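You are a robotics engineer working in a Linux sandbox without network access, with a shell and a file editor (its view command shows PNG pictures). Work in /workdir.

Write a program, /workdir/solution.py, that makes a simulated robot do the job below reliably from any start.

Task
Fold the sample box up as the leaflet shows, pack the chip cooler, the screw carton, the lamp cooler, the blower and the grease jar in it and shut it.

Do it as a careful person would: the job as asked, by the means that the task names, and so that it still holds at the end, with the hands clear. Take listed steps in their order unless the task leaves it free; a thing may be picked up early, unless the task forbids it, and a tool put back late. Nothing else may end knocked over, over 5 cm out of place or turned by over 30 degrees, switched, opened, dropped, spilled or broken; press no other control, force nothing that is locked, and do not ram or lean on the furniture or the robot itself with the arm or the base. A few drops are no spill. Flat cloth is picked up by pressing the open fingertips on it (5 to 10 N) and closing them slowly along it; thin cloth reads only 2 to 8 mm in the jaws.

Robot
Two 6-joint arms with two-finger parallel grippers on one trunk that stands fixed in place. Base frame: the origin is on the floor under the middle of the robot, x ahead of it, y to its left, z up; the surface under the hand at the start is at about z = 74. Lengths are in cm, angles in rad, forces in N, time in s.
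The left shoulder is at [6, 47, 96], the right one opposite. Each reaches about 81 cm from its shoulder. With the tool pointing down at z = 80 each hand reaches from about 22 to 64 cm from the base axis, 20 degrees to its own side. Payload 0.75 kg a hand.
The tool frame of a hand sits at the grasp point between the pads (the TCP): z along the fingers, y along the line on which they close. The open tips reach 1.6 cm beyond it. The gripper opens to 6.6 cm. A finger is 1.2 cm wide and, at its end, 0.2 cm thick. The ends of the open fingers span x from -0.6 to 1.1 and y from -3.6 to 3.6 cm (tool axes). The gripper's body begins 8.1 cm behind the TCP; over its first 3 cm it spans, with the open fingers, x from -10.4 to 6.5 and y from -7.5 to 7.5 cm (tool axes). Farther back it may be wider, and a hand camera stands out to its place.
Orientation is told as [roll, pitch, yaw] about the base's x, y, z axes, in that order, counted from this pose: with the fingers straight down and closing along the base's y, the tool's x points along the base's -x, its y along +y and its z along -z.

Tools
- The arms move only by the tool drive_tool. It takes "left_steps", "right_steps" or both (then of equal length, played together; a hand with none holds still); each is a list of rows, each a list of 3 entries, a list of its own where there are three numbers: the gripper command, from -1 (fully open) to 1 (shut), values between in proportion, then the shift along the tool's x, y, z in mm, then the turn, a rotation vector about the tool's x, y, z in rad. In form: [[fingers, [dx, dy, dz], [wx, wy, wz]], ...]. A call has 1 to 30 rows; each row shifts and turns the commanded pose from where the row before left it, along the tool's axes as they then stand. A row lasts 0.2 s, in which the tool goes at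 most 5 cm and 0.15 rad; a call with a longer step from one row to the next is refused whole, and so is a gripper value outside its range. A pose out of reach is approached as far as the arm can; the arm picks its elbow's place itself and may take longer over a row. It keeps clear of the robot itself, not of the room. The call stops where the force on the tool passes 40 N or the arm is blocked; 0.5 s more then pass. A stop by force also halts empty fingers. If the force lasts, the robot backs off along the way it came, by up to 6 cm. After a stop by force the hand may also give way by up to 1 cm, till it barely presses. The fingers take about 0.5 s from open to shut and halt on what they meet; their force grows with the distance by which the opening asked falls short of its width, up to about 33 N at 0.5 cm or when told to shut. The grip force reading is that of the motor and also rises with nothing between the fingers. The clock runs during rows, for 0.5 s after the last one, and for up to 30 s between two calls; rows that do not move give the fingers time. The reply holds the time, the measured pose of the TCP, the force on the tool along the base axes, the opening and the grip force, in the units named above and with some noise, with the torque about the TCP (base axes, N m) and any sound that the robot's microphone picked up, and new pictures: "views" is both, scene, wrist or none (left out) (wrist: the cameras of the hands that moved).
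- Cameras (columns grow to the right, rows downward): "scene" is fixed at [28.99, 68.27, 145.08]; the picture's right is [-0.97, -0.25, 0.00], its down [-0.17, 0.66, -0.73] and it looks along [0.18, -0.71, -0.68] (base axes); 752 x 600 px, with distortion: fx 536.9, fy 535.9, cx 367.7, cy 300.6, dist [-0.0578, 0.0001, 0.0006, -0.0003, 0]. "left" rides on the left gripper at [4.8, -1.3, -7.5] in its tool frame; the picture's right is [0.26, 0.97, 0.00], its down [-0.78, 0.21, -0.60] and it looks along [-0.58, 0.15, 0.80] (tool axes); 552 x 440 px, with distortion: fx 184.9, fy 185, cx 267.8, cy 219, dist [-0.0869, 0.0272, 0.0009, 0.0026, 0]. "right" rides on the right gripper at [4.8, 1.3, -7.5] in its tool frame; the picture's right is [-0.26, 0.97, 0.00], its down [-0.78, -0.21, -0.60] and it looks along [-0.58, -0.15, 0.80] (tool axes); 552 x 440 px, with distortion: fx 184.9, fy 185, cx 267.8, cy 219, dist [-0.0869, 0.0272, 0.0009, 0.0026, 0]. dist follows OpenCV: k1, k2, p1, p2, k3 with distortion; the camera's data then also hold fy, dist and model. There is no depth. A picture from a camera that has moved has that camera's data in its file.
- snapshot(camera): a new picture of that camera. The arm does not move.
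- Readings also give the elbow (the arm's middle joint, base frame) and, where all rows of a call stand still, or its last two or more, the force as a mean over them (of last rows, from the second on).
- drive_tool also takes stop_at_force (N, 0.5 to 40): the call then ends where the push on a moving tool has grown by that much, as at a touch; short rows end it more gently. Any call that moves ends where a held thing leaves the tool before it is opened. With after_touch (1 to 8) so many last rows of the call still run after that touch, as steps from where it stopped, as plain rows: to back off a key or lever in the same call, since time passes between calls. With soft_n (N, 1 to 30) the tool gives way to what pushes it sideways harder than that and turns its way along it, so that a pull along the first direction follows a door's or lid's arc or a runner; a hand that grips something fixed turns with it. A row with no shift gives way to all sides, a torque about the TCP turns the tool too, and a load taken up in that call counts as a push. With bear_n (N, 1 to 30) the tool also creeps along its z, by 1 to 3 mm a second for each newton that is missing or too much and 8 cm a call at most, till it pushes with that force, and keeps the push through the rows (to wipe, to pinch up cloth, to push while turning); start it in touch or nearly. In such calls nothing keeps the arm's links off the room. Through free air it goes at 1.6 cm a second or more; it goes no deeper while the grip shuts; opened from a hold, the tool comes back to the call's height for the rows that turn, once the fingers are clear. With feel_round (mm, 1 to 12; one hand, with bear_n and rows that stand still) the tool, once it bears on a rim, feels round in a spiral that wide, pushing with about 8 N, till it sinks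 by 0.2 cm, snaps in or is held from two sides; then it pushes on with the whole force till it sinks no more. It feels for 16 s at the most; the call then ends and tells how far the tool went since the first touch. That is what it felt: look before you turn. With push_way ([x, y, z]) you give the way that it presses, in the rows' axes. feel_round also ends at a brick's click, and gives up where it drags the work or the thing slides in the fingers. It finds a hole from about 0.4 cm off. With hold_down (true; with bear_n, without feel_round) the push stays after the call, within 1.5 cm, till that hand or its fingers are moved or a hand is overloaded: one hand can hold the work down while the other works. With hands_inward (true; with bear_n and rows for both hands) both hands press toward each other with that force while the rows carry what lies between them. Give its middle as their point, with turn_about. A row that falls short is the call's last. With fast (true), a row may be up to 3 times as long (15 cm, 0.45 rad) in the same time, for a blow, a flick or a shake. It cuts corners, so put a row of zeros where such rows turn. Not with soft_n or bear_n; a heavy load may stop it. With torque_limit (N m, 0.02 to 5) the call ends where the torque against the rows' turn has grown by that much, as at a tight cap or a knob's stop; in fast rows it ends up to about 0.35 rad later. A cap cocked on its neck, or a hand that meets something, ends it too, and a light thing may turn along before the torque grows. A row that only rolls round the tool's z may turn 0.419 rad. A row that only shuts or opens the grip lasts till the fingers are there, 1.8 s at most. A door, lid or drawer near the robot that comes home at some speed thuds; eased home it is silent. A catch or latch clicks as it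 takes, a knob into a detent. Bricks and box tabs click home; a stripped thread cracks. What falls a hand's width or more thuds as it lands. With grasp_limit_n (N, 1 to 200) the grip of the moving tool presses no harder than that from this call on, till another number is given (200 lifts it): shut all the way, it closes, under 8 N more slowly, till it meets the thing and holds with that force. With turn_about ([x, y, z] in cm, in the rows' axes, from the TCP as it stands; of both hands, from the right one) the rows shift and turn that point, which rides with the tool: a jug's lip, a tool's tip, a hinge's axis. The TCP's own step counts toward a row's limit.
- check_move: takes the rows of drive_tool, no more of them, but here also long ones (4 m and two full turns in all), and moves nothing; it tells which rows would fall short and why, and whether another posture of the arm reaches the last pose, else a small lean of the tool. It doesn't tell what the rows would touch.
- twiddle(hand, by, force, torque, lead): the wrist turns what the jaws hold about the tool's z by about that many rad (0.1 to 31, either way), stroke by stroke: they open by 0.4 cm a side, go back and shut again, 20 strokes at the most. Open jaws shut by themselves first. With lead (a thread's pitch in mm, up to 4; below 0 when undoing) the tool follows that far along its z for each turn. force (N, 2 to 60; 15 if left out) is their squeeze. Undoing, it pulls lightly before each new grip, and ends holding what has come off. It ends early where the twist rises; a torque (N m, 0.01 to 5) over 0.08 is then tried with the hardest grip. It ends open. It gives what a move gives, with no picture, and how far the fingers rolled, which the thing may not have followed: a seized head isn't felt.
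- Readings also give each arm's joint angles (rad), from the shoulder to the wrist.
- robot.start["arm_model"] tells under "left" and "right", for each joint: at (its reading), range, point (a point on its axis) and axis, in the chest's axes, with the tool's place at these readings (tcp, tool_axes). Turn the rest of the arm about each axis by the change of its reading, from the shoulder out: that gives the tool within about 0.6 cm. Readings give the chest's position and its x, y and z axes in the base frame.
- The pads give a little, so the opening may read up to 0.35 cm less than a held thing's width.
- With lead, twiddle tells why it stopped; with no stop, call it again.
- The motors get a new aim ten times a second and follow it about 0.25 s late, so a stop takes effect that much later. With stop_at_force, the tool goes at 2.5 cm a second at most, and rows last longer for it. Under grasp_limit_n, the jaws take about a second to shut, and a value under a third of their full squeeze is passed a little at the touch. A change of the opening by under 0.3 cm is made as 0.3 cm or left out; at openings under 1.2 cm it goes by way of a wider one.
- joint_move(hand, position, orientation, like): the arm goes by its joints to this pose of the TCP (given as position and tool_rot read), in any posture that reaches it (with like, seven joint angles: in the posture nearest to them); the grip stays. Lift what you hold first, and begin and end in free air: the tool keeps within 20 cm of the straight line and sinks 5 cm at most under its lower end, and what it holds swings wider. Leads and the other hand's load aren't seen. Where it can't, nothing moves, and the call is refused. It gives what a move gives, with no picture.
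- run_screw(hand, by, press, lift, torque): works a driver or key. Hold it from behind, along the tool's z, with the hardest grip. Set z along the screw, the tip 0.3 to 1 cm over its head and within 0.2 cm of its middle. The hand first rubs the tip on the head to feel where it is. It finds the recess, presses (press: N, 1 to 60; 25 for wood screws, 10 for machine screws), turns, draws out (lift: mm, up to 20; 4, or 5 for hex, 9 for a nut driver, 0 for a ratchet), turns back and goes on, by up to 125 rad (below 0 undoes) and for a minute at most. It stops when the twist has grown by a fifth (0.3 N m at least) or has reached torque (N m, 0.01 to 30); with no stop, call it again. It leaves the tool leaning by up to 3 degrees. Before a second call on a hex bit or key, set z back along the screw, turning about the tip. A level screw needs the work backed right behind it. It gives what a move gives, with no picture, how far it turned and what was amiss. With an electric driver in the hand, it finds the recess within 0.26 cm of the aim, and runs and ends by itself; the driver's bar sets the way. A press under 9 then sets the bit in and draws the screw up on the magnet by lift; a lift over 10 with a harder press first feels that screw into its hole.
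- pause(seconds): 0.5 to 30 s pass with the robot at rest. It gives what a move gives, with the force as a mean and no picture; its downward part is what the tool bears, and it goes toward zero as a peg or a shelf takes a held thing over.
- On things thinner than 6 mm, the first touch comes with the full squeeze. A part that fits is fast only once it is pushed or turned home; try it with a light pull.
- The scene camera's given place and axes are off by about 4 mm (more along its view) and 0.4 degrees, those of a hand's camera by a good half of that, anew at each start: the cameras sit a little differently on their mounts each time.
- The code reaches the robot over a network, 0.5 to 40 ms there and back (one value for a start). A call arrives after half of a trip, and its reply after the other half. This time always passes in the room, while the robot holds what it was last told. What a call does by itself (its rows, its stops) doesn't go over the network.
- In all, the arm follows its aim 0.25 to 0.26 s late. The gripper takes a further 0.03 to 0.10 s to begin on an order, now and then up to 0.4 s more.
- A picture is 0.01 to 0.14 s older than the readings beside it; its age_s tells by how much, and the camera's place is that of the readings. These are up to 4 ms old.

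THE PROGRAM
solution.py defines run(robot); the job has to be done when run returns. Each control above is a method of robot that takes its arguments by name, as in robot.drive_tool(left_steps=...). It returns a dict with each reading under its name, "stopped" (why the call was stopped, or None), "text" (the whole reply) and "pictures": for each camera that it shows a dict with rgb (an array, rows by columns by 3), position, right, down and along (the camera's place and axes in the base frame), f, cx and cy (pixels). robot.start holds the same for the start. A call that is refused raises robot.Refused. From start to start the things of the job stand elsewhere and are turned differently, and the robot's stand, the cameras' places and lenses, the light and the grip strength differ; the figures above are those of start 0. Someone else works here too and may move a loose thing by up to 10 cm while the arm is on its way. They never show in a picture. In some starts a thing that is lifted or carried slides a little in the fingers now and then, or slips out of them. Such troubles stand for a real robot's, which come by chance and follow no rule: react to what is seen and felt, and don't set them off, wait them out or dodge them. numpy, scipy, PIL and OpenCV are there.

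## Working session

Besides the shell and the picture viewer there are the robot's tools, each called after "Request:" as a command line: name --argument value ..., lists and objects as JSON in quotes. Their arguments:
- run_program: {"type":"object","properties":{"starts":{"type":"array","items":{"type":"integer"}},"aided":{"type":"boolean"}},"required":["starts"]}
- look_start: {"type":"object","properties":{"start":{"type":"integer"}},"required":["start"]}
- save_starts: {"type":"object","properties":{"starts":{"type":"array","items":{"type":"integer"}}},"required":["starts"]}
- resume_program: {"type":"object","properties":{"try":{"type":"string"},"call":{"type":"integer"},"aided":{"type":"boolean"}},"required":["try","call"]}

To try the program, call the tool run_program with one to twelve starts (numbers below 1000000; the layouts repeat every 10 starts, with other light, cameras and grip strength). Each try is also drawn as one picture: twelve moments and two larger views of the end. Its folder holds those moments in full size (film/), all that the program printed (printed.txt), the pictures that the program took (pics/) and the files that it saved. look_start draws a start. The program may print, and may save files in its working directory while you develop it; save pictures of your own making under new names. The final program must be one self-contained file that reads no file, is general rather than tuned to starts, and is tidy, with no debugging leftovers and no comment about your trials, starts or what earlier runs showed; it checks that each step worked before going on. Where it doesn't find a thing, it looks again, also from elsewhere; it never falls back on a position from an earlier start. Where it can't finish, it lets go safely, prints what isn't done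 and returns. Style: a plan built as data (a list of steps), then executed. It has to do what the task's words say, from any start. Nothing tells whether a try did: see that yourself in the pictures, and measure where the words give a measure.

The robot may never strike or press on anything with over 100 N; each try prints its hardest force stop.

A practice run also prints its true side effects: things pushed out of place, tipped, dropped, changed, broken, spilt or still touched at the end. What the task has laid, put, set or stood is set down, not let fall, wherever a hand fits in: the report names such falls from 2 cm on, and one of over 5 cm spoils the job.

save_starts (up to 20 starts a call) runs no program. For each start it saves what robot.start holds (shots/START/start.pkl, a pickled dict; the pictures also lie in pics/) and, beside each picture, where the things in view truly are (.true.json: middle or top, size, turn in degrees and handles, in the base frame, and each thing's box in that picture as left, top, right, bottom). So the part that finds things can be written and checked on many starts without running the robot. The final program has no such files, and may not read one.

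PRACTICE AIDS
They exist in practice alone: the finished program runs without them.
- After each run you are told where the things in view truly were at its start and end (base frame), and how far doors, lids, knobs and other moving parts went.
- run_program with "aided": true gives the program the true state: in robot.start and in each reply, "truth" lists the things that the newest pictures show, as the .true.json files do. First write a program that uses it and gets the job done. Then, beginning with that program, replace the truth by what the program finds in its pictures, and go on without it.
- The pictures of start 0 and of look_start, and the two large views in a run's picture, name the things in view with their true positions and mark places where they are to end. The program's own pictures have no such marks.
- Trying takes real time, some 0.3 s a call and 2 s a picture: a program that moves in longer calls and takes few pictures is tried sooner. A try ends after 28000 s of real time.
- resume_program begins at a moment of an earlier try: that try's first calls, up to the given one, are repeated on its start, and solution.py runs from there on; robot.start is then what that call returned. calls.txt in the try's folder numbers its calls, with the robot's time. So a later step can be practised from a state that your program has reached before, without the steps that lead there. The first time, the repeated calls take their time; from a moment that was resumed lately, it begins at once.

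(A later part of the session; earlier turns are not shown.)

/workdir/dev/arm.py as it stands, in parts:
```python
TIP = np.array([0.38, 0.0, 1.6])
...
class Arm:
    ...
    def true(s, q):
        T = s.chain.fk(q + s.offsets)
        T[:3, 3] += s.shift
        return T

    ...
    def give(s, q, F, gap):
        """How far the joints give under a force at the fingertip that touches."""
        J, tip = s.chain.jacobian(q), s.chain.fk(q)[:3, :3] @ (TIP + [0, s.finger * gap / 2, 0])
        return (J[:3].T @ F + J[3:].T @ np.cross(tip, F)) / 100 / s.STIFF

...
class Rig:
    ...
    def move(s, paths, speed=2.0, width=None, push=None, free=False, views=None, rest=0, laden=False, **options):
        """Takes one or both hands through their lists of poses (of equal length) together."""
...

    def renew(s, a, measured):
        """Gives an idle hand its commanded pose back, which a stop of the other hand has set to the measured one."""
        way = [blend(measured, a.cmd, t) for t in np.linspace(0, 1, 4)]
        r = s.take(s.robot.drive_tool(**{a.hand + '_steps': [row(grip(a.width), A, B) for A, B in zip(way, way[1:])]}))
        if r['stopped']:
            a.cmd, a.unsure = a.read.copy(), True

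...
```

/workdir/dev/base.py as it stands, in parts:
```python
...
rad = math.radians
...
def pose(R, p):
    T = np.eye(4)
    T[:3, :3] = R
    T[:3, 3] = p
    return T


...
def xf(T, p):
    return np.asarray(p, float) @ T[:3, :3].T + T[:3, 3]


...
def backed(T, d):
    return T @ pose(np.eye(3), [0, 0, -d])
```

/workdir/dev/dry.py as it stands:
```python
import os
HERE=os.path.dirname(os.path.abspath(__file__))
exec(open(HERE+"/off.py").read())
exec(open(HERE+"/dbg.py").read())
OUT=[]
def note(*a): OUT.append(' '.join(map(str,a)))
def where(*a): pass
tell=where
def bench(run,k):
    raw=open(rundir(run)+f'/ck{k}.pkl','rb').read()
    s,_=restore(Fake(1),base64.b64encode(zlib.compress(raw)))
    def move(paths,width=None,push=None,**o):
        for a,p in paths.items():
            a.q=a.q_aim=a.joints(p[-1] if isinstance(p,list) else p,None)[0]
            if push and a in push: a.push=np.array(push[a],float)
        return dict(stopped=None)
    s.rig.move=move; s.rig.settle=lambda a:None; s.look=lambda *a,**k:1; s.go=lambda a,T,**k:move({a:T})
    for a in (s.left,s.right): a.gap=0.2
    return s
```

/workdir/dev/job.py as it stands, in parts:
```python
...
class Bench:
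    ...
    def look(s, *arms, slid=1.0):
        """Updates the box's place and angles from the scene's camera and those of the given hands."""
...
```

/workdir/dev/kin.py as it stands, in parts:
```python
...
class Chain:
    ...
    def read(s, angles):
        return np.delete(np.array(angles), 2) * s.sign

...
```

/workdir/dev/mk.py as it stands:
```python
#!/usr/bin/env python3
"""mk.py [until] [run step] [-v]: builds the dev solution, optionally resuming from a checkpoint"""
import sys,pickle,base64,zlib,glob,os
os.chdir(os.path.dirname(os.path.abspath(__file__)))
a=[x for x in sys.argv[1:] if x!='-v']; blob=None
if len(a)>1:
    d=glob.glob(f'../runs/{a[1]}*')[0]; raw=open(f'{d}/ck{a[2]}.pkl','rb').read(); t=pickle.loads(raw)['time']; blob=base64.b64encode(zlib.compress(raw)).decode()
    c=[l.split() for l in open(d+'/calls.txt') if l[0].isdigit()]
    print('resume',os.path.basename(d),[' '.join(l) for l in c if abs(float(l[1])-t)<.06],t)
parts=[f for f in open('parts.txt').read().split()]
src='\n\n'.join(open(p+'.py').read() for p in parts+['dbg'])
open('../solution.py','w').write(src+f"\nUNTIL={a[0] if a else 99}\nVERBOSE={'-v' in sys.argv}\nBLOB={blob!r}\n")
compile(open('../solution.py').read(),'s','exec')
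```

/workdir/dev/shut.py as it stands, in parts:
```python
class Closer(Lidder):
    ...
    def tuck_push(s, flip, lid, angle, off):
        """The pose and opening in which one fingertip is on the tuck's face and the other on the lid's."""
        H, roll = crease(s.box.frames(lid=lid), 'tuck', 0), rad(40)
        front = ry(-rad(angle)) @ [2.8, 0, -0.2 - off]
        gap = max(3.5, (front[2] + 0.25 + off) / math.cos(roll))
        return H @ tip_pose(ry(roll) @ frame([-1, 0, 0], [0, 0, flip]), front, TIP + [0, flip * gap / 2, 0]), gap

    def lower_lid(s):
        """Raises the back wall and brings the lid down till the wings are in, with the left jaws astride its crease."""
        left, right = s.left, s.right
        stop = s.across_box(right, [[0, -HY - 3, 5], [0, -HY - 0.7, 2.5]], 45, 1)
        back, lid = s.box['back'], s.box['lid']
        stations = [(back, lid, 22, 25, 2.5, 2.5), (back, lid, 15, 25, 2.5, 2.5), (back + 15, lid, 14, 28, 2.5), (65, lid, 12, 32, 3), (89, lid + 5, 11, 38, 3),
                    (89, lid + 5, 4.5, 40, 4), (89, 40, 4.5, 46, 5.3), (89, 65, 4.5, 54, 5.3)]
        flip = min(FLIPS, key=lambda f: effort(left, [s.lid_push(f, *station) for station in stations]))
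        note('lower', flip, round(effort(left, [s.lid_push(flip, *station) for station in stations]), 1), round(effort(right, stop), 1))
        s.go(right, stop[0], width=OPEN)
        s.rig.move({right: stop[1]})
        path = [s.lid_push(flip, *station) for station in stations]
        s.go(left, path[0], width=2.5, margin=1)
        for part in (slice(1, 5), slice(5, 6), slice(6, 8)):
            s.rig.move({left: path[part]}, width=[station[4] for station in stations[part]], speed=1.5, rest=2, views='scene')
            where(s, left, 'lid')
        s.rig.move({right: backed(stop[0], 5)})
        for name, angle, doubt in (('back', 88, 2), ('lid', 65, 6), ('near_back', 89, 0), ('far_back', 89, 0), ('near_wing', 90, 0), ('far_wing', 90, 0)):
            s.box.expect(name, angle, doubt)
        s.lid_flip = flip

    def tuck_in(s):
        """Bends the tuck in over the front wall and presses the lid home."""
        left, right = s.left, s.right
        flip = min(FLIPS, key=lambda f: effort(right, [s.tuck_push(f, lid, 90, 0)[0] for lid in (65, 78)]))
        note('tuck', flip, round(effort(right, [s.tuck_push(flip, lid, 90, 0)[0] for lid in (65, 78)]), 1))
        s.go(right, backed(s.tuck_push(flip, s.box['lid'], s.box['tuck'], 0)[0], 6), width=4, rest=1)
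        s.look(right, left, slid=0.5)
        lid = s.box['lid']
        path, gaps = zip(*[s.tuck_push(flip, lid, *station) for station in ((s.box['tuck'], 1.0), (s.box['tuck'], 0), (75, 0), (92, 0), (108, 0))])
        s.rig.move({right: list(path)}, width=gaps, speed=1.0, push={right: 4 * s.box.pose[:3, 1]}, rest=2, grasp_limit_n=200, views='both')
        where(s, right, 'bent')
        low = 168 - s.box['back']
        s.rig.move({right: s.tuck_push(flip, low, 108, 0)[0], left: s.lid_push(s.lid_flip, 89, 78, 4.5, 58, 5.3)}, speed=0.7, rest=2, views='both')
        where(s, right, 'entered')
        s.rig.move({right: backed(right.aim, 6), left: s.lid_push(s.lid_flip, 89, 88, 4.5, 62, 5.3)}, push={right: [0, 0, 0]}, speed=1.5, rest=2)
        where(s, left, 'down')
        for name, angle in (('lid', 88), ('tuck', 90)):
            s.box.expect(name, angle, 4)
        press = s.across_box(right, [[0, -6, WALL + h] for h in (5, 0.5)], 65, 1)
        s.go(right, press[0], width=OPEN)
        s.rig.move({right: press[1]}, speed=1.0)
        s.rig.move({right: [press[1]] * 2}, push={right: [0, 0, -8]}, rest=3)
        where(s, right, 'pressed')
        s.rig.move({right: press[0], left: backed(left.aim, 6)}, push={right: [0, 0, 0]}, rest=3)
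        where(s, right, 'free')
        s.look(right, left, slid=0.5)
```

Request:
resume_program --try "065_start1" --call 652 --aided true

```text
start 1: the program ran to its end; ended at 1194 s after 113 calls; force stops 0; side effects: sample box lid is still touched; picture: runs/073_start1/film.png
truly, at the start (base frame, cm): sample box middle [42.0, 3.9, 74.1], turned 13.0 degrees; chip cooler middle [36.5, -21.9, 75.2], turned -65.0 degrees; sample box inside top [42.0, 4.0, 74.3], turned 13.0 degrees; screw carton middle [42.6, -34.2, 75.1], turned -107.0 degrees; lamp cooler middle [46.3, -25.4, 75.2], turned -98.0 degrees; blower middle [60.3, -19.6, 75.0], turned -125.0 degrees; grease jar middle [57.0, -35.9, 75.4], turned -105.0 degrees; sample box left side middle [29.6, 1.0, 74.1], turned to 0.0 degrees (shut 90.0, open 0.0); sample box left back ear middle [27.1, 11.9, 74.1], turned to 0.0 degrees (shut 90.0, open 0.0); sample box left front ear middle [32.1, -9.9, 74.1], turned to -0.0 degrees (shut 90.0, open 0.0); sample box back wall middle [39.5, 14.8, 74.1], turned to -0.0 degrees (shut 90.0, open 0.0); sample box front wall middle [44.5, -7.1, 74.1], turned to -0.0 degrees (shut 90.0, open 0.0); sample box wall top middle [45.2, -9.9, 74.1], turned to -0.0 degrees (shut 90.0, open 0.0); sample box left lid wing middle [25.6, 23.0, 74.1], turned to 0.0 degrees (shut 90.0, open 0.0); sample box inner wall middle [45.8, -12.6, 74.1], turned to -0.0 degrees (shut 90.0, open 0.0); sample box lid middle [37.1, 25.3, 74.1], turned to -0.0 degrees (shut 90.0, open 0.0)
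truly, at the end (base frame, cm): chip cooler middle [36.5, -21.9, 75.2], turned -65.0 degrees; screw carton middle [42.6, -34.2, 75.1], turned -107.0 degrees; lamp cooler middle [46.3, -25.4, 75.2], turned -98.0 degrees; blower middle [60.3, -19.6, 75.0], turned -125.0 degrees; grease jar middle [57.0, -35.9, 75.4], turned -105.0 degrees; sample box lid flap middle [42.4, -9.3, 84.2], turned to 39.9 degrees (shut 90.0, open 0.0); sample box back wall middle [42.1, 7.7, 76.7], turned to 85.5 degrees (shut 90.0, open 0.0); sample box lid middle [42.3, 0.3, 82.1], turned to 74.1 degrees (shut 90.0, open 0.0); sample box left lid wing middle [32.6, -0.9, 80.3], turned to 90.1 degrees (shut 90.0, open 0.0); sample box right lid wing middle [52.1, -0.5, 80.3], turned to 87.3 degrees (shut 90.0, open 0.0); sample box left side middle [32.1, -1.3, 76.7], turned to 89.1 degrees (shut 90.0, open 0.0); sample box right side middle [52.5, -0.9, 76.7], turned to 89.1 degrees (shut 90.0, open 0.0); sample box leaflet middle [78.4, -5.1, 87.3], turned -97.0 degrees
truly, parts that move: sample box left side turns from 90 (shut) to 0 (open) degrees: 0 at the start, 0 to 89.9 on the way, 89.1 at the end; sample box left back ear turns from 90 (shut) to 0 (open) degrees: 0 at the start, 0 to 90 on the way, 90 at the end; sample box left front ear turns from 90 (shut) to 0 (open) degrees: -0 at the start, -0 to 89.6 on the way, 89.6 at the end; sample box back wall turns from 90 (shut) to 0 (open) degrees: -0 at the start, -0 to 90.5 on the way, 85.5 at the end; sample box front wall turns from 90 (shut) to 0 (open) degrees: -0 at the start, -0 to 89.6 on the way, 89.6 at the end; sample box wall top turns from 90 (shut) to 0 (open) degrees: -0 at the start, -0 to 79.1 on the way, 78.8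 at the end; sample box left lid wing turns from 90 (shut) to 0 (open) degrees: 0 at the start, -0.1 to 157.3 on the way, 90.1 at the end; sample box inner wall turns from 90 (shut) to 0 (open) degrees: -0 at the start, -0 to 100.2 on the way, 100.2 at the end
```

```bash
cd /workdir/dev; ./l | grep -v "ODD.*row\|pinched\|square\|half\|STOP row" | cut -c1-170
```

```text
/workdir/runs/073_start1
996 == 11 raise_lid (42, 0, 0)
1004 take ('near', -4.5, -1, -24) 5.1
1009 look#0 332 0.79 [41.9 1.6 -14.7] | d[-0.2 -0. 0.3] F90 R79 I100
1014 took r tip[-10.1 -4.3 2.2] err[0.1 0.2 0.1] gap0.21 g26.3 F[-1. -4. 6.] [42.2 1.5 -15.] 
1016 lid 1 1.3
1018 look#1 528 0.95 [42.3 -0.1 -1.] | d[-0.2 0.1 -0.] F90 R79 I100
1023 under l tip[-2. 29.4 3.3] err[-0. -0.1 0.1] gap6.04 g0.0 F[10. -0. -8.] [42.7 -0.4 -1.] 
1031 up l tip[-2. -2.4 17.4] err[0.1 0.1 -0.] gap6.06 g0.5 F[-7. 11. -1.] o12/77.53 L51 T1 [42.4 -0.4 0.] 
1034 look#2 322 0.83 [42.1 -0.4 -0.3] K30 L21 T2 | d[-0.3 -0. -0.3] K29 L22 T1
1038 == 12 fold_flap near_wing 84
1038 hold right 0.8 tilt 22
1052 look#3 339 0.94 [42.1 -0.7 -0.1] K25 L18 | d[-0.3 0.1 -0.1] K23 L20 T1
1056 held r tip[-2.1 2.8 0.3] err[-0.1 -0.2 -0.] gap0.0 g20.1 F[13. 22. 16.] K23 L20 T1 [42.4 -0.8 0.] 
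1056 flap near_wing True -1 0.0
1059 look#4 229 0.59 [42.2 -0.8 -0.] K25 L18 T2 | d[-0.2 0.1 -0.] K23 L20 T1
1068 turned l tip[-8.7 20.6 11.8] err[-0.5 0.1 -0.2] gap0.21 g25.7 F[-12. 5. 1.] o17/75.93 K24 L18 nW118 T-9 [42.4 -1. 0.] 
1073 look#5 344 0.82 [42.1 -0.9 0.5] K28 L14 nW59 T-3 | d[-0.2 0.1 0.5] K26 L17 nW60 T-1
1073 flap near_wing False 1 0.2
1077 look#6 279 0.62 [42.1 -1. 0.4] K28 L15 nW59 T-3 | d[-0.2 0.1 0.4] K26 L17 nW60 T-1
1088 squeezed l tip[-7.5 21.6 11.] err[-0.2 -0.1 0.2] gap1.37 g2.7 F[-1. -2. -7.] o13/75.91 K25 L19 nW157 [42.3 -1.1 0.] 
1092 look#7 245 0.57 [42.1 -1.1 0.3] K27 L16 nW90 T-4 | d[-0.2 0.1 0.3] K25 L18 nW90
1092 == 13 fold_flap far_wing 84
1092 flap far_wing True -1 0.2
1100 look#8 266 0.69 [42.1 -1.2 0.] K26 L17 nW89 T-1 | d[-0.2 0. 0.] K25 L18 nW90 fW1
1109 turned l tip[8.2 20.4 12.1] err[-0.1 -0. -0.1] gap0.21 g26.3 F[16. -6. -4.] o14/75.92 K25 L17 nW90 fW119 [42.3 -1.2 0.] 
1114 look#9 229 0.75 [42.1 -1.1 0.4] K26 L16 nW89 fW61 | d[-0.2 0.1 0.4] K24 L18 nW90 fW60
1114 flap far_wing False -1 0.0
1120 look#10 282 0.64 [42.1 -1.1 0.3] K26 L17 nW89 fW61 T-1 | d[-0.2 0.1 0.3] K24 L18 nW90 fW60
1130 squeezed l tip[7.2 21.7 10.7] err[0. -0.1 0.] gap1.44 g3.5 F[5. -1. -0.] o14/75.91 K25 L18 nW90 fW156 [42.3 -1.2 0.] 
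1134 look#11 327 0.72 [42. -1.1 0.3] K26 L14 nW89 fW87 | d[-0.3 0.2 0.3] K23 L18 nW90 fW86
1134 == 14 fold_flap tuck 45
1134 flap tuck True -1 0.0
1137 look#12 304 0.70 [42. -1.2 0.4] K25 L16 nW89 fW87 T1 | d[-0.3 0.1 0.4] K23 L18 nW90 fW86
1145 turned l tip[0. 26.2 10.8] err[0. -0.2 -0.1] gap0.21 g25.6 F[-10. 10. 1.] o14/75.91 K14 L15 nW90 fW86 T103 [42.2 -1.3 0.] 
1149 look#13 320 0.75 [42. -1.2 0.6] K20 L13 nW90 fW86 T53 | d[-0.2 0.1 0.6] K17 L17 nW90 fW86 T52
1149 == 15 release
1152 == 16 lower_lid
1152 lower -1 0.0 0.0
1167 lid l tip[0. 6.7 14.4] err[0. -0. -0.1] gap3.08 g0.1 F[-10. 10. 2.] K72 L43 nW90 fW85 T52 [42.3 -0.7 0.] 
1169 lid l tip[0.2 8.9 8.1] err[0.2 -0.1 0.1] gap4.05 g0.1 F[2. -1. 6.] K73 L52 nW90 fW85 T51 [42.3 -0.7 0.] 
1170 lid l tip[0.2 7. 6.1] err[0.2 0. 0.3] gap5.4 g2.0 F[-9. 10. 7.] nB90 fB90 K90 L60 nW90 fW87 T51 [42.3 -0.7 0.] 
1172 == 17 tuck_in
1172 tuck -1 0.0
1177 look#14 511 0.92 [42.1 -0.8 0.4] K91 L60 nW90 fW90 T51 | d[-0.2 -0. 0.4] nB90 fB90 K90 L60 nW90 fW87 T51
1180 bent r tip[-1.4 -2.1 13.1] err[-1.4 2.4 1.9] gap4.03 g0.0 F[-13. -13. 1.] nB90 fB90 K90 L62 nW90 fW87 T51 [42.3 -0.8 0.] 
1182 entered r tip[-1. -3.5 8.9] err[-1. 2.2 2.] gap4.01 g0.2 F[1. 3. 6.] nB90 fB90 K90 L81 nW90 fW87 T51 [42.3 -0.8 0.] 
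1184 down l tip[0.1 6.5 4.6] err[0.1 -0.1 0.2] gap5.34 g0.1 F[-10. 11. 4.] nB90 fB90 K90 L82 nW90 fW87 T51 [42.3 -0.8 0.] 
1192 pressed r tip[0.1 -5.9 6.4] err[0.1 0.1 0.8] gap6.55 g0.2 F[4. 5. 9.] nB90 fB90 K90 L87 nW90 fW87 T31 [42.3 -0.8 0.] 
1194 free r tip[-0.1 -5.7 11.2] err[-0.1 0.3 1.] gap6.59 g0.1 F[-1. -1. -8.] nB90 fB90 K86 L74 nW90 fW87 T40 [42.3 -0.8 0.] 
1194 look#15 372 0.67 [42.1 -1.1 1.1] K87 L72 nW90 fW90 T90 | d[-0.2 -0.3 1.1] nB90 fB90 K86 L74 nW90 fW87 T40
```

```bash
cd /workdir/dev; python3 - <<'E'
s=open('arm.py').read()
s=s.replace('''    def renew(s''','''    def insist(s, arm, limit, rounds=2):
        """Pushes harder, up to a limit, while a load keeps the fingertips from their aim; returns how far off they stay."""
        for k in range(rounds + 1):
            miss = xf(arm.aim, TIP) - xf(arm.now, TIP)
            if np.linalg.norm(miss) < 0.25 or k == rounds:
                return np.linalg.norm(miss)
            yields = np.array([xf(arm.true(arm.q + arm.give(arm.q, F, 0)), TIP) - xf(arm.now, TIP) for F in np.eye(3)]).T
            F = arm.push + np.linalg.solve(yields, miss)
            s.move({arm: arm.aim}, push={arm: F * min(1, limit / np.linalg.norm(F))}, rest=1)

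    def renew(s''')
open('arm.py','w').write(s)
s=open('shut.py').read()
s=s.replace("'tuck', 0), rad(40)","'tuck', 0), rad(28)")
s=s.replace('''        s.rig.move({right: list(path)}, width=gaps, speed=1.0, push={right: 4 * s.box.pose[:3, 1]}, rest=2, grasp_limit_n=200, views='both')
        where(s, right, 'bent')
''','''        s.rig.move({right: list(path[:2])}, width=gaps[:2], speed=1.5, grasp_limit_n=200)
        for T, gap, force in zip(path[2:], gaps[2:], (0.6, 0.7, 0.6)):
            s.rig.move({right: T}, width=gap, speed=0.7, push={right: right.push + force * s.box.pose[:3, 1]}, rest=1)
            where(s, right, 'bend')
            s.rig.insist(right, 6)
            where(s, right, f'bent {np.round(right.push,1)}')
        s.look(right, slid=0.5)
''')
s=s.replace("s.rig.move({right: backed(stop[0], 5)})","s.rig.insist(left, 6)\n        where(s, left, f'held {np.round(left.push,1)}')\n        s.rig.move({right: backed(stop[0], 5)})")
s=s.replace("speed=1.5, rest=2, views='scene')","speed=1.5, rest=2)")
s=s.replace("left: backed(left.aim, 6)}, push={right: [0, 0, 0]}, rest=3)","left: backed(left.aim, 6)}, push={right: [0, 0, 0], left: [0, 0, 0]}, rest=3)")
open('shut.py','w').write(s)
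s=open('dry.py').read()
s=s.replace("s.rig.settle=lambda a:None;","s.rig.settle=lambda a:None; s.rig.insist=lambda *a,**k:0;")
open('dry.py','w').write(s)
E
./mk.py 18 073 16
```

```text
resume 073_start1 ['744 1152.2 s drive_tool'] 1152.2
```

```bash
cd /workdir; ls; ls dev; cat dev/parts.txt; wc -l dev/*.py; cat mk.py
```

```text
dev
pics
runs
shots
solution.py
start0
an13.py
an14.py
an15.py
an16.py
an17.py
arm.py
base.py
cam.py
dbg.py
dry.py
exp.py
fold.py
job.py
kin.py
l
lid.py
mk.py
model.py
mont.py
n
off.py
old
parts.bak
parts.txt
plan.py
room.py
see.py
show.py
shut.py
track.py
walls.py
base kin cam model arm see track room job fold walls lid shut plan
    9 dev/an13.py
   13 dev/an14.py
   15 dev/an15.py
    7 dev/an16.py
   10 dev/an17.py
  195 dev/arm.py
   81 dev/base.py
   29 dev/cam.py
   67 dev/dbg.py
   19 dev/dry.py
   12 dev/exp.py
  189 dev/fold.py
  112 dev/job.py
   63 dev/kin.py
  113 dev/lid.py
   13 dev/mk.py
   96 dev/model.py
   13 dev/mont.py
   29 dev/off.py
   26 dev/plan.py
  110 dev/room.py
  150 dev/see.py
    6 dev/show.py
   75 dev/shut.py
  154 dev/track.py
  217 dev/walls.py
 1823 totalcat: mk.py: No such file or directory
```

Request:
resume_program --try "073_start1" --call 744 --aided true

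```text
start 1: the program ran to its end; ended at 1202 s after 32 calls; force stops 0; side effects: none; picture: runs/074_start1/film.png
truly, at the start (base frame, cm): sample box middle [42.0, 3.9, 74.1], turned 13.0 degrees; chip cooler middle [36.5, -21.9, 75.2], turned -65.0 degrees; sample box inside top [42.0, 4.0, 74.3], turned 13.0 degrees; screw carton middle [42.6, -34.2, 75.1], turned -107.0 degrees; lamp cooler middle [46.3, -25.4, 75.2], turned -98.0 degrees; blower middle [60.3, -19.6, 75.0], turned -125.0 degrees; grease jar middle [57.0, -35.9, 75.4], turned -105.0 degrees; sample box left side middle [29.6, 1.0, 74.1], turned to 0.0 degrees (shut 90.0, open 0.0); sample box left back ear middle [27.1, 11.9, 74.1], turned to 0.0 degrees (shut 90.0, open 0.0); sample box left front ear middle [32.1, -9.9, 74.1], turned to -0.0 degrees (shut 90.0, open 0.0); sample box back wall middle [39.5, 14.8, 74.1], turned to -0.0 degrees (shut 90.0, open 0.0); sample box front wall middle [44.5, -7.1, 74.1], turned to -0.0 degrees (shut 90.0, open 0.0); sample box wall top middle [45.2, -9.9, 74.1], turned to -0.0 degrees (shut 90.0, open 0.0); sample box left lid wing middle [25.6, 23.0, 74.1], turned to 0.0 degrees (shut 90.0, open 0.0); sample box inner wall middle [45.8, -12.6, 74.1], turned to -0.0 degrees (shut 90.0, open 0.0); sample box lid middle [37.1, 25.3, 74.1], turned to -0.0 degrees (shut 90.0, open 0.0)
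truly, at the end (base frame, cm): chip cooler middle [36.5, -21.9, 75.2], turned -65.0 degrees; sample box inside top [41.7, -0.4, 74.3], turned 0.0 degrees; screw carton middle [42.6, -34.2, 75.1], turned -107.0 degrees; lamp cooler middle [46.3, -25.4, 75.2], turned -98.0 degrees; blower middle [60.3, -19.6, 75.0], turned -125.0 degrees; grease jar middle [57.0, -35.9, 75.4], turned -105.0 degrees; sample box wall top middle [41.6, -8.9, 79.3], turned to 78.8 degrees (shut 90.0, open 0.0); sample box back wall middle [41.7, 8.2, 76.7], turned to 88.4 degrees (shut 90.0, open 0.0); sample box inner wall middle [41.6, -8.5, 76.9], turned to 100.3 degrees (shut 90.0, open 0.0); sample box front wall middle [41.6, -9.2, 76.7], turned to 89.6 degrees (shut 90.0, open 0.0); sample box lid flap middle [41.6, -8.1, 76.5], turned to 86.0 degrees (shut 90.0, open 0.0); sample box lid middle [41.7, 0.1, 78.9], turned to 93.9 degrees (shut 90.0, open 0.0); sample box right lid wing middle [51.4, -0.2, 76.9], turned to 88.0 degrees (shut 90.0, open 0.0); sample box right side middle [51.8, -0.6, 76.7], turned to 89.6 degrees (shut 90.0, open 0.0); sample box left lid wing middle [32.0, -0.1, 76.9], turned to 89.4 degrees (shut 90.0, open 0.0); sample box left side middle [31.5, -0.5, 76.7], turned to 89.6 degrees (shut 90.0, open 0.0)
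truly, parts that move: sample box left side turns from 90 (shut) to 0 (open) degrees: 0 at the start, 0 to 89.9 on the way, 89.6 at the end; sample box left back ear turns from 90 (shut) to 0 (open) degrees: 0 at the start, 0 to 90 on the way, 90 at the end; sample box left front ear turns from 90 (shut) to 0 (open) degrees: -0 at the start, -0 to -0 on the way, -0 at the end; sample box back wall turns from 90 (shut) to 0 (open) degrees: -0 at the start, -0.2 to 90.5 on the way, 88.4 at the end; sample box front wall turns from 90 (shut) to 0 (open) degrees: -0 at the start, -0 to 89.6 on the way, 89.6 at the end; sample box wall top turns from 90 (shut) to 0 (open) degrees: -0 at the start, -0 to 79.1 on the way, 78.8 at the end; sample box left lid wing turns from 90 (shut) to 0 (open) degrees: 0 at the start, -0.1 to 157.3 on the way, 89.4 at the end; sample box inner wall turns from 90 (shut) to 0 (open) degrees: -0 at the start, -0 to 100.3 on the way, 100.3 at the end
```

```bash
cd /workdir; dev/l 074; cat dev/shut.py; cat dev/arm.py
```

```text
/workdir/runs/074_start1
1152 == 16 lower_lid
1152 lower -1 0.0 0.0
1168 lid l tip[0.1 6.7 14.4] err[0.1 0. -0.1] gap3.08 g0.1 F[-9. 9. 2.] K71 L42 nW90 fW85 T52 [42.2 -1.1 0.] 
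1170 lid l tip[0.2 8.9 8.1] err[0.2 -0. 0.1] gap4.05 g0.1 F[3. -2. 5.] K71 L50 nW90 fW85 T52 [42.2 -1.1 0.] 
1172 lid l tip[0.3 6.9 6.2] err[0.3 -0. 0.4] gap5.38 g1.0 F[-9. 8. 6.] nB90 fB90 K90 L57 nW90 fW87 T51 [42.2 -1.1 0.] 
1174 held [-0.4 -0.3 -3.] l tip[0.1 7. 5.8] err[0.1 0.1 0.] gap5.36 g0.1 F[-6. 8. 5.] nB90 fB90 K90 L61 nW90 fW87 T51 [42.2 -1.1 0.] 
1176 == 17 tuck_in
1176 tuck -1 0.0
1180 look#0 457 0.90 [42. -1.2 0.2] K91 L62 nW90 fW90 T51 | d[-0.2 -0.1 0.2] nB90 fB90 K90 L63 nW90 fW87 T51
1184 bend r tip[0.1 -6.4 11.7] err[0.1 0. 0.1] gap3.44 g0.6 F[-11. -12. 4.] o4/80.88 nB90 fB90 K90 L63 nW90 fW87 T72 [42.2 -1.1 0.] 
1184 bent [-0. 0.6 0.] r tip[0.1 -6.4 11.7] err[0.1 0. 0.1] gap3.44 g0.6 F[-11. -12. 4.] o4/80.88 nB90 fB90 K90 L63 nW90 fW87 T72 [42.2 -1.1 0.] 
1185 bend r tip[0.2 -5.8 11.2] err[0.2 0.1 0.1] gap3.46 g1.5 F[-11. -14. 3.] o6/80.87 nB90 fB90 K90 L63 nW90 fW87 T92 [42.2 -1.1 0.] 
1185 bent [-0. 1.3 0.] r tip[0.2 -5.8 11.2] err[0.2 0.1 0.1] gap3.46 g1.5 F[-11. -14. 3.] o6/80.87 nB90 fB90 K90 L63 nW90 fW87 T92 [42.2 -1.1 0.] 
1186 bend r tip[0.1 -4.9 11.1] err[0.1 0.2 0.3] gap3.48 g1.6 F[-12. -17. 4.] o5/80.83 nB90 fB90 K85 L72 nW90 fW87 T99 [42.2 -1.1 0.] 
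1188 bent [-0.6 1.2 -1.9] r tip[0. -5. 10.9] err[0. 0.1 0.1] gap3.46 g1.1 F[-6. -12. 5.] o4/80.78 nB90 fB90 K85 L72 nW90 fW87 T98 [42.2 -1.1 0.] 
1188 look#1 245 0.68 [41.7 -0.7 0.1] K89 L61 nW90 fW90 T53 | d[-0.5 0.3 0.1] nB90 fB90 K85 L72 nW90 fW87 T98
1191 entered r tip[-0.4 -6. 6.7] err[-0.4 -0. -0.4] gap3.44 g1.2 F[3. -2. 5.] o4/79.86 nB90 fB90 K87 L87 nW90 fW87 T91 [42.2 -1. 0.] 
1193 down l tip[-0.1 6.7 4.4] err[-0.1 0.1 0.] gap5.34 g0.2 F[-11. 11. 7.] nB90 fB90 K88 L87 nW90 fW87 T92 [42.2 -1. 0.] 
1200 pressed r tip[-0.2 -6.5 4.9] err[-0.2 -0.5 -0.8] gap6.57 g0.1 F[4. 3. 7.] o4/79.54 nB90 fB90 K89 L93 nW90 fW87 T87 [42.2 -1. 0.] 
1202 free r tip[-0.1 -6. 10.] err[-0.1 0. -0.1] gap6.59 g0.1 F[3. 4. -7.] nB90 fB90 K88 L94 nW90 fW87 T86 [42.2 -1. 0.] 
1202 look#2 475 0.86 [41.4 -0.6 -0.2] K88 L89 nW90 fW90 T90 | d[-0.8 0.4 -0.2] nB90 fB90 K88 L94 nW89 fW88 T86
class Closer(Lidder):
    """Shuts the box: the left hand brings the lid over and backs it, the right steers the tuck in."""

    def across_box(s, arm, tips, pitch, toward):
        """Poses with the open fingertips side by side across the box at these points, pointing along it (y = toward)."""
        ways = [[s.box.pose @ tip_pose(frame(lean(90 * toward, 90 - pitch), [flip, 0, 0]), p) for p in tips] for flip in FLIPS]
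        return min(ways, key=lambda poses: effort(arm, poses))

    def lid_push(s, flip, back, lid, d, pitch, gap, off=0.0):
        """The pose in which the upper fingertip touches the lid's back, d from its crease."""
        R = s.box.pose[:3, :3] @ frame(lean(-90, 90 - pitch), [0, 0, flip])
        spot = xf(s.box.frames(back=back, lid=lid)[IX['lid']], [0, 13.77 + d, -0.25 - off])
        return tip_pose(R, spot, TIP + [0, flip * gap / 2, 0])

    def tuck_push(s, flip, lid, angle, off):
        """The pose and opening in which one fingertip is on the tuck's face and the other on the lid's."""
        H, roll = crease(s.box.frames(lid=lid), 'tuck', 0), rad(28)
        front = ry(-rad(angle)) @ [2.8, 0, -0.2 - off]
        gap = max(3.5, (front[2] + 0.25 + off) / math.cos(roll))
        return H @ tip_pose(ry(roll) @ frame([-1, 0, 0], [0, 0, flip]), front, TIP + [0, flip * gap / 2, 0]), gap

    def lower_lid(s):
        """Raises the back wall and brings the lid down till the wings are in, with the left jaws astride its crease."""
        left, right = s.left, s.right
        stop = s.across_box(right, [[0, -HY - 3, 5], [0, -HY - 0.7, 2.5]], 45, 1)
        back, lid = s.box['back'], s.box['lid']
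        stations = [(back, lid, 22, 25, 2.5, 2.5), (back, lid, 15, 25, 2.5, 2.5), (back + 15, lid, 14, 28, 2.5), (65, lid, 12, 32, 3), (89, lid + 5, 11, 38, 3),
                    (89, lid + 5, 4.5, 40, 4), (89, 40, 4.5, 46, 5.3), (89, 65, 4.5, 54, 5.3)]
        flip = min(FLIPS, key=lambda f: effort(left, [s.lid_push(f, *station) for station in stations]))
        note('lower', flip, round(effort(left, [s.lid_push(flip, *station) for station in stations]), 1), round(effort(right, stop), 1))
        s.go(right, stop[0], width=OPEN)
        s.rig.move({right: stop[1]})
        path = [s.lid_push(flip, *station) for station in stations]
        s.go(left, path[0], width=2.5, margin=1)
        for part in (slice(1, 5), slice(5, 6), slice(6, 8)):
            s.rig.move({left: path[part]}, width=[station[4] for station in stations[part]], speed=1.5, rest=2)
            where(s, left, 'lid')
        s.rig.insist(left, 6)
        where(s, left, f'held {np.round(left.push,1)}')
        s.rig.move({right: backed(stop[0], 5)})
        for name, angle, doubt in (('back', 88, 2), ('lid', 65, 6), ('near_back', 89, 0), ('far_back', 89, 0), ('near_wing', 90, 0), ('far_wing', 90, 0)):
            s.box.expect(name, angle, doubt)
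        s.lid_flip = flip

    def tuck_in(s):
        """Bends the tuck in over the front wall and presses the lid home."""
        left, right = s.left, s.right
        flip = min(FLIPS, key=lambda f: effort(right, [s.tuck_push(f, lid, 90, 0)[0] for lid in (65, 78)]))
        note('tuck', flip, round(effort(right, [s.tuck_push(flip, lid, 90, 0)[0] for lid in (65, 78)]), 1))
        s.go(right, backed(s.tuck_push(flip, s.box['lid'], s.box['tuck'], 0)[0], 6), width=4, rest=1)
        s.look(right, left, slid=0.5)
        lid = s.box['lid']
        path, gaps = zip(*[s.tuck_push(flip, lid, *station) for station in ((s.box['tuck'], 1.0), (s.box['tuck'], 0), (75, 0), (92, 0), (108, 0))])
        s.rig.move({right: list(path[:2])}, width=gaps[:2], speed=1.5, grasp_limit_n=200)
        for T, gap, force in zip(path[2:], gaps[2:], (0.6, 0.7, 0.6)):
            s.rig.move({right: T}, width=gap, speed=0.7, push={right: right.push + force * s.box.pose[:3, 1]}, rest=1)
            where(s, right, 'bend')
            s.rig.insist(right, 6)
            where(s, right, f'bent {np.round(right.push,1)}')
        s.look(right, slid=0.5)
        low = 168 - s.box['back']
        s.rig.move({right: s.tuck_push(flip, low, 108, 0)[0], left: s.lid_push(s.lid_flip, 89, 78, 4.5, 58, 5.3)}, speed=0.7, rest=2, views='both')
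        where(s, right, 'entered')
        s.rig.move({right: backed(right.aim, 6), left: s.lid_push(s.lid_flip, 89, 88, 4.5, 62, 5.3)}, push={right: [0, 0, 0]}, speed=1.5, rest=2)
        where(s, left, 'down')
        for name, angle in (('lid', 88), ('tuck', 90)):
            s.box.expect(name, angle, 4)
        press = s.across_box(right, [[0, -6, WALL + h] for h in (5, 0.5)], 65, 1)
        s.go(right, press[0], width=OPEN)
        s.rig.move({right: press[1]}, speed=1.0)
        s.rig.move({right: [press[1]] * 2}, push={right: [0, 0, -8]}, rest=3)
        where(s, right, 'pressed')
        s.rig.move({right: press[0], left: backed(left.aim, 6)}, push={right: [0, 0, 0], left: [0, 0, 0]}, rest=3)
        where(s, right, 'free')
        s.look(right, left, slid=0.5)
TIP = np.array([0.38, 0.0, 1.6])
OPEN = 6.6


def grip(width):
    return float(np.clip(1 - 2 * width / OPEN, -1, 1))


class Arm:
    """One arm: follows paths given for its true pose, allowing for sag, friction and calibration."""
    SAG = np.array([0, 5.1, 2.4, 2.4, 2.8, 0]) * 1e-3
    DRAG = np.array([2.7, 6.8, 2.5, 4.0, 3.5, 3.0]) * 1e-3
    STIFF = np.array([45.0, 250, 220, 10, 37, 10])
    LOAD_DRAG = np.array([0, 2.7, 2.8, 0, 2.0, 0]) * 1e-3

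    def __init__(s, start, hand):
        s.hand, s.chain = hand, Chain(start, hand)
        s.side = 1 if s.chain.S[1] > 0 else -1
        s.offsets, s.shift, s.mount = np.zeros(6), np.zeros(3), np.eye(4)
        s.width, s.push, s.finger = OPEN, np.zeros(3), 0
        s.bias, s.unsure = np.zeros((2, 6)), True
        s.update(start)
        s.cmd, s.q_aim, s.way = s.read.copy(), s.q.copy(), np.zeros(6)

    def update(s, r):
        s.read = read_pose(r, s.hand)
        s.q = s.chain.ik(s.read, s.chain.read(r[s.hand + '_joint angles']))[0]
        s.gap, s.force = r[s.hand + '_grip_width'], np.array(r[s.hand + '_force'])

    def true(s, q):
        T = s.chain.fk(q + s.offsets)
        T[:3, 3] += s.shift
        return T

    def joints(s, T, near):
        q, over = s.chain.ik(pose(T[:3, :3], T[:3, 3] - s.shift), near)
        return q - s.offsets, over

    @property
    def now(s):
        return s.true(s.q)

    @property
    def aim(s):
        return s.true(s.q_aim)

    def weight(s, q):
        E, W, T, A = s.chain.links(q)
        u, f, z = (E - s.chain.S) / s.chain.L[0], (W - E) / s.chain.L[1], T[:3, 2] - 0.4 * T[:3, 0]
        arms = np.array([z, 3.7 * u + 2.1 * f + z, 2.1 * f + z, z, z, z])
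        return np.sum(A * np.cross(arms, [0, 0, -1.0]), 1)

    def lag(s, q, way):
        g = s.weight(q)
        learnt = s.bias[0] * (1 + way) / 2 + s.bias[1] * (1 - way) / 2
        return s.SAG * g - way * (s.DRAG + s.LOAD_DRAG * np.abs(g)) + learnt

    def give(s, q, F, gap):
        """How far the joints give under a force at the fingertip that touches."""
        J, tip = s.chain.jacobian(q), s.chain.fk(q)[:3, :3] @ (TIP + [0, s.finger * gap / 2, 0])
        return (J[:3].T @ F + J[3:].T @ np.cross(tip, F)) / 100 / s.STIFF

    def pressing(s, T, F):
        """The pose to aim at so that the shut fingertips, held up at T, press with force F."""
        q = s.joints(T, None)[0]
        return s.true(q + s.give(q, np.array(F, float), 0))

    def rows(s, poses, widths, pushes):
        out, at = [], s.q_aim
        for T, w, F in zip(poses, widths, pushes):
            q, _ = s.joints(T, s.q_aim)
            moved = np.abs(q - at) > 0.0015
            s.way = np.where(moved, np.sign(q - at), s.way)
            at = np.where(moved, q, at)
            relief = 1 - np.array([0, 0.5, 0, 0, 0, 0]) * min(1.0, -F[2] / 12)
            C = s.chain.fk(q - s.lag(q, s.way * relief) + s.give(q, F, w or s.gap))
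            out.append((grip(w), C))
            s.q_aim, s.width, s.push = q, w, F
        return out

    def learn(s):
        miss = np.clip(s.q - s.q_aim, -0.012, 0.012)
        s.bias[0] += 0.15 * miss * (s.way > 0) * [1, 1, 1, 0, 1, 0]
        s.bias[1] += 0.15 * miss * (s.way < 0) * [1, 1, 1, 0, 1, 0]


def span(A, B, speed, turn=None):
    """Rows needed from A to B at this speed (cm a row)."""
    D = inv(A) @ B
    return max(np.linalg.norm(D[:3, 3]) / speed, np.linalg.norm(logr(D[:3, :3])) / (turn or min(0.11, 0.08 * speed)))


class Rig:
    def __init__(s, robot):
        s.robot, s.last = robot, robot.start
        s.arms = {h: Arm(robot.start, h) for h in HANDS}
        s.left, s.right = s.arms['left'], s.arms['right']
        s.clicks = 0

    def move(s, paths, speed=2.0, width=None, push=None, free=False, views=None, rest=0, laden=False, **options):
        """Takes one or both hands through their lists of poses (of equal length) together."""
        paths = {a: [a.aim] + list(p if isinstance(p, list) else [p]) for a, p in paths.items()}
        count, times = len(next(iter(paths.values()))), []
        for k in range(count - 1):
            n = max(1, math.ceil(max(span(p[k], p[k + 1], speed) for p in paths.values()) - 1e-6))
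            times += [(k, (i + 1) / n) for i in range(n)]
        goals, shares = {}, np.minimum(1, np.arange(1, len(times) + rest + 1) / len(times))
        times += times[-1:] * rest
        for a, p in paths.items():
            w = [a.width] + list(width) if np.ndim(width) else [a.width if width is None else width] * count
            F = np.asarray((push or {}).get(a, a.push), float)
            goals[a] = a.rows([blend(p[k], p[k + 1], t) for k, t in times], [w[k] + t * (w[k + 1] - w[k]) for k, t in times],
                              [a.push + t * (F - a.push) for t in shares])
        r = s.play(goals, views, laden, options)
        if free and not r['stopped']:
            for a in paths:
                a.learn()
        return r

    def play(s, goals, views, laden, options):
        """Sends each hand's (grip, commanded pose) goals as rows; only a laden hand heeds a thing leaving its jaws."""
        done, total = 0, len(next(iter(goals.values())))
        for call in range(total + 3):
            steps, at, index = {a: [] for a in goals}, {a: a.cmd for a in goals}, []
            for k in range(done, total):
                n = math.ceil(max(span(at[a], g[k][1], 4.9, 0.147) for a, g in goals.items()) + 1e-9)
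                if len(index) + n > 30:
                    break
                for a, g in goals.items():
                    way = [blend(at[a], g[k][1], i / n) for i in range(n + 1)]
                    steps[a] += [row(g[k][0], A, B) for A, B in zip(way, way[1:])]
                    at[a] = way[-1]
                index += [k] * n
            done, idle = index[-1] + 1, {a: a.read for a in s.arms.values() if a not in goals}
            r = s.take(s.robot.drive_tool(**{a.hand + '_steps': rows for a, rows in steps.items()}, **options,
                                          **({'views': views} if views and done == total else {})))
            short = [a for a in goals if any(k.startswith(a.hand + ' hand out of reach') for k in r)]
            for a in goals:
                a.cmd, a.unsure = (a.read.copy(), True) if r['stopped'] else (at[a], a.unsure)
            for a in idle if r['stopped'] else ():
                s.renew(a, idle[a])
            if r['stopped'] and 'left the tool' in r['stopped'] and not laden:
                done = index[int(re.search(r'row (\d+)', r['stopped'])[1]) - 1]
            elif r['stopped'] or short:
                for a in goals:
                    a.q_aim, a.way, a.push, a.width = a.q.copy(), np.zeros(6), np.zeros(3), a.gap
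                for a in short:
                    s.settle(a)
                return dict(r, stopped=r['stopped'] or 'out of reach')
            if done == total:
                break
        return r

    def insist(s, arm, limit, rounds=2):
        """Pushes harder, up to a limit, while a load keeps the fingertips from their aim; returns how far off they stay."""
        for k in range(rounds + 1):
            miss = xf(arm.aim, TIP) - xf(arm.now, TIP)
            if np.linalg.norm(miss) < 0.25 or k == rounds:
                return np.linalg.norm(miss)
            yields = np.array([xf(arm.true(arm.q + arm.give(arm.q, F, 0)), TIP) - xf(arm.now, TIP) for F in np.eye(3)]).T
            F = arm.push + np.linalg.solve(yields, miss)
            s.move({arm: arm.aim}, push={arm: F * min(1, limit / np.linalg.norm(F))}, rest=1)

    def renew(s, a, measured):
        """Gives an idle hand its commanded pose back, which a stop of the other hand has set to the measured one."""
        way = [blend(measured, a.cmd, t) for t in np.linspace(0, 1, 4)]
        r = s.take(s.robot.drive_tool(**{a.hand + '_steps': [row(grip(a.width), A, B) for A, B in zip(way, way[1:])]}))
        if r['stopped']:
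            a.cmd, a.unsure = a.read.copy(), True

    def settle(s, a):
        """Pins down the commanded pose, which the readings only trail."""
        e = Rot.from_matrix(a.read[:3, :3] @ R0).as_euler('xyz')
        a.cmd = a.read.copy()
        try:
            s.take(s.robot.joint_move(hand=a.hand, position=[float(v) for v in a.cmd[:3, 3]], orientation=[float(v) for v in e]))
        except s.robot.Refused:
            return
        a.q_aim, a.way, a.push, a.unsure = a.q.copy(), np.zeros(6), np.zeros(3), False

    def take(s, r):
        s.last = r
        for a in s.arms.values():
            a.update(r)
        s.clicks += r.get('heard', '').count('click')
        return r


def tip_pose(R, p, tip=TIP):
    return pose(R, np.asarray(p, float) - R @ tip)


def lean(az, tilt):
    az, tilt = rad(az), rad(tilt)
    return np.array([math.sin(tilt) * math.cos(az), math.sin(tilt) * math.sin(az), -math.cos(tilt)])
```

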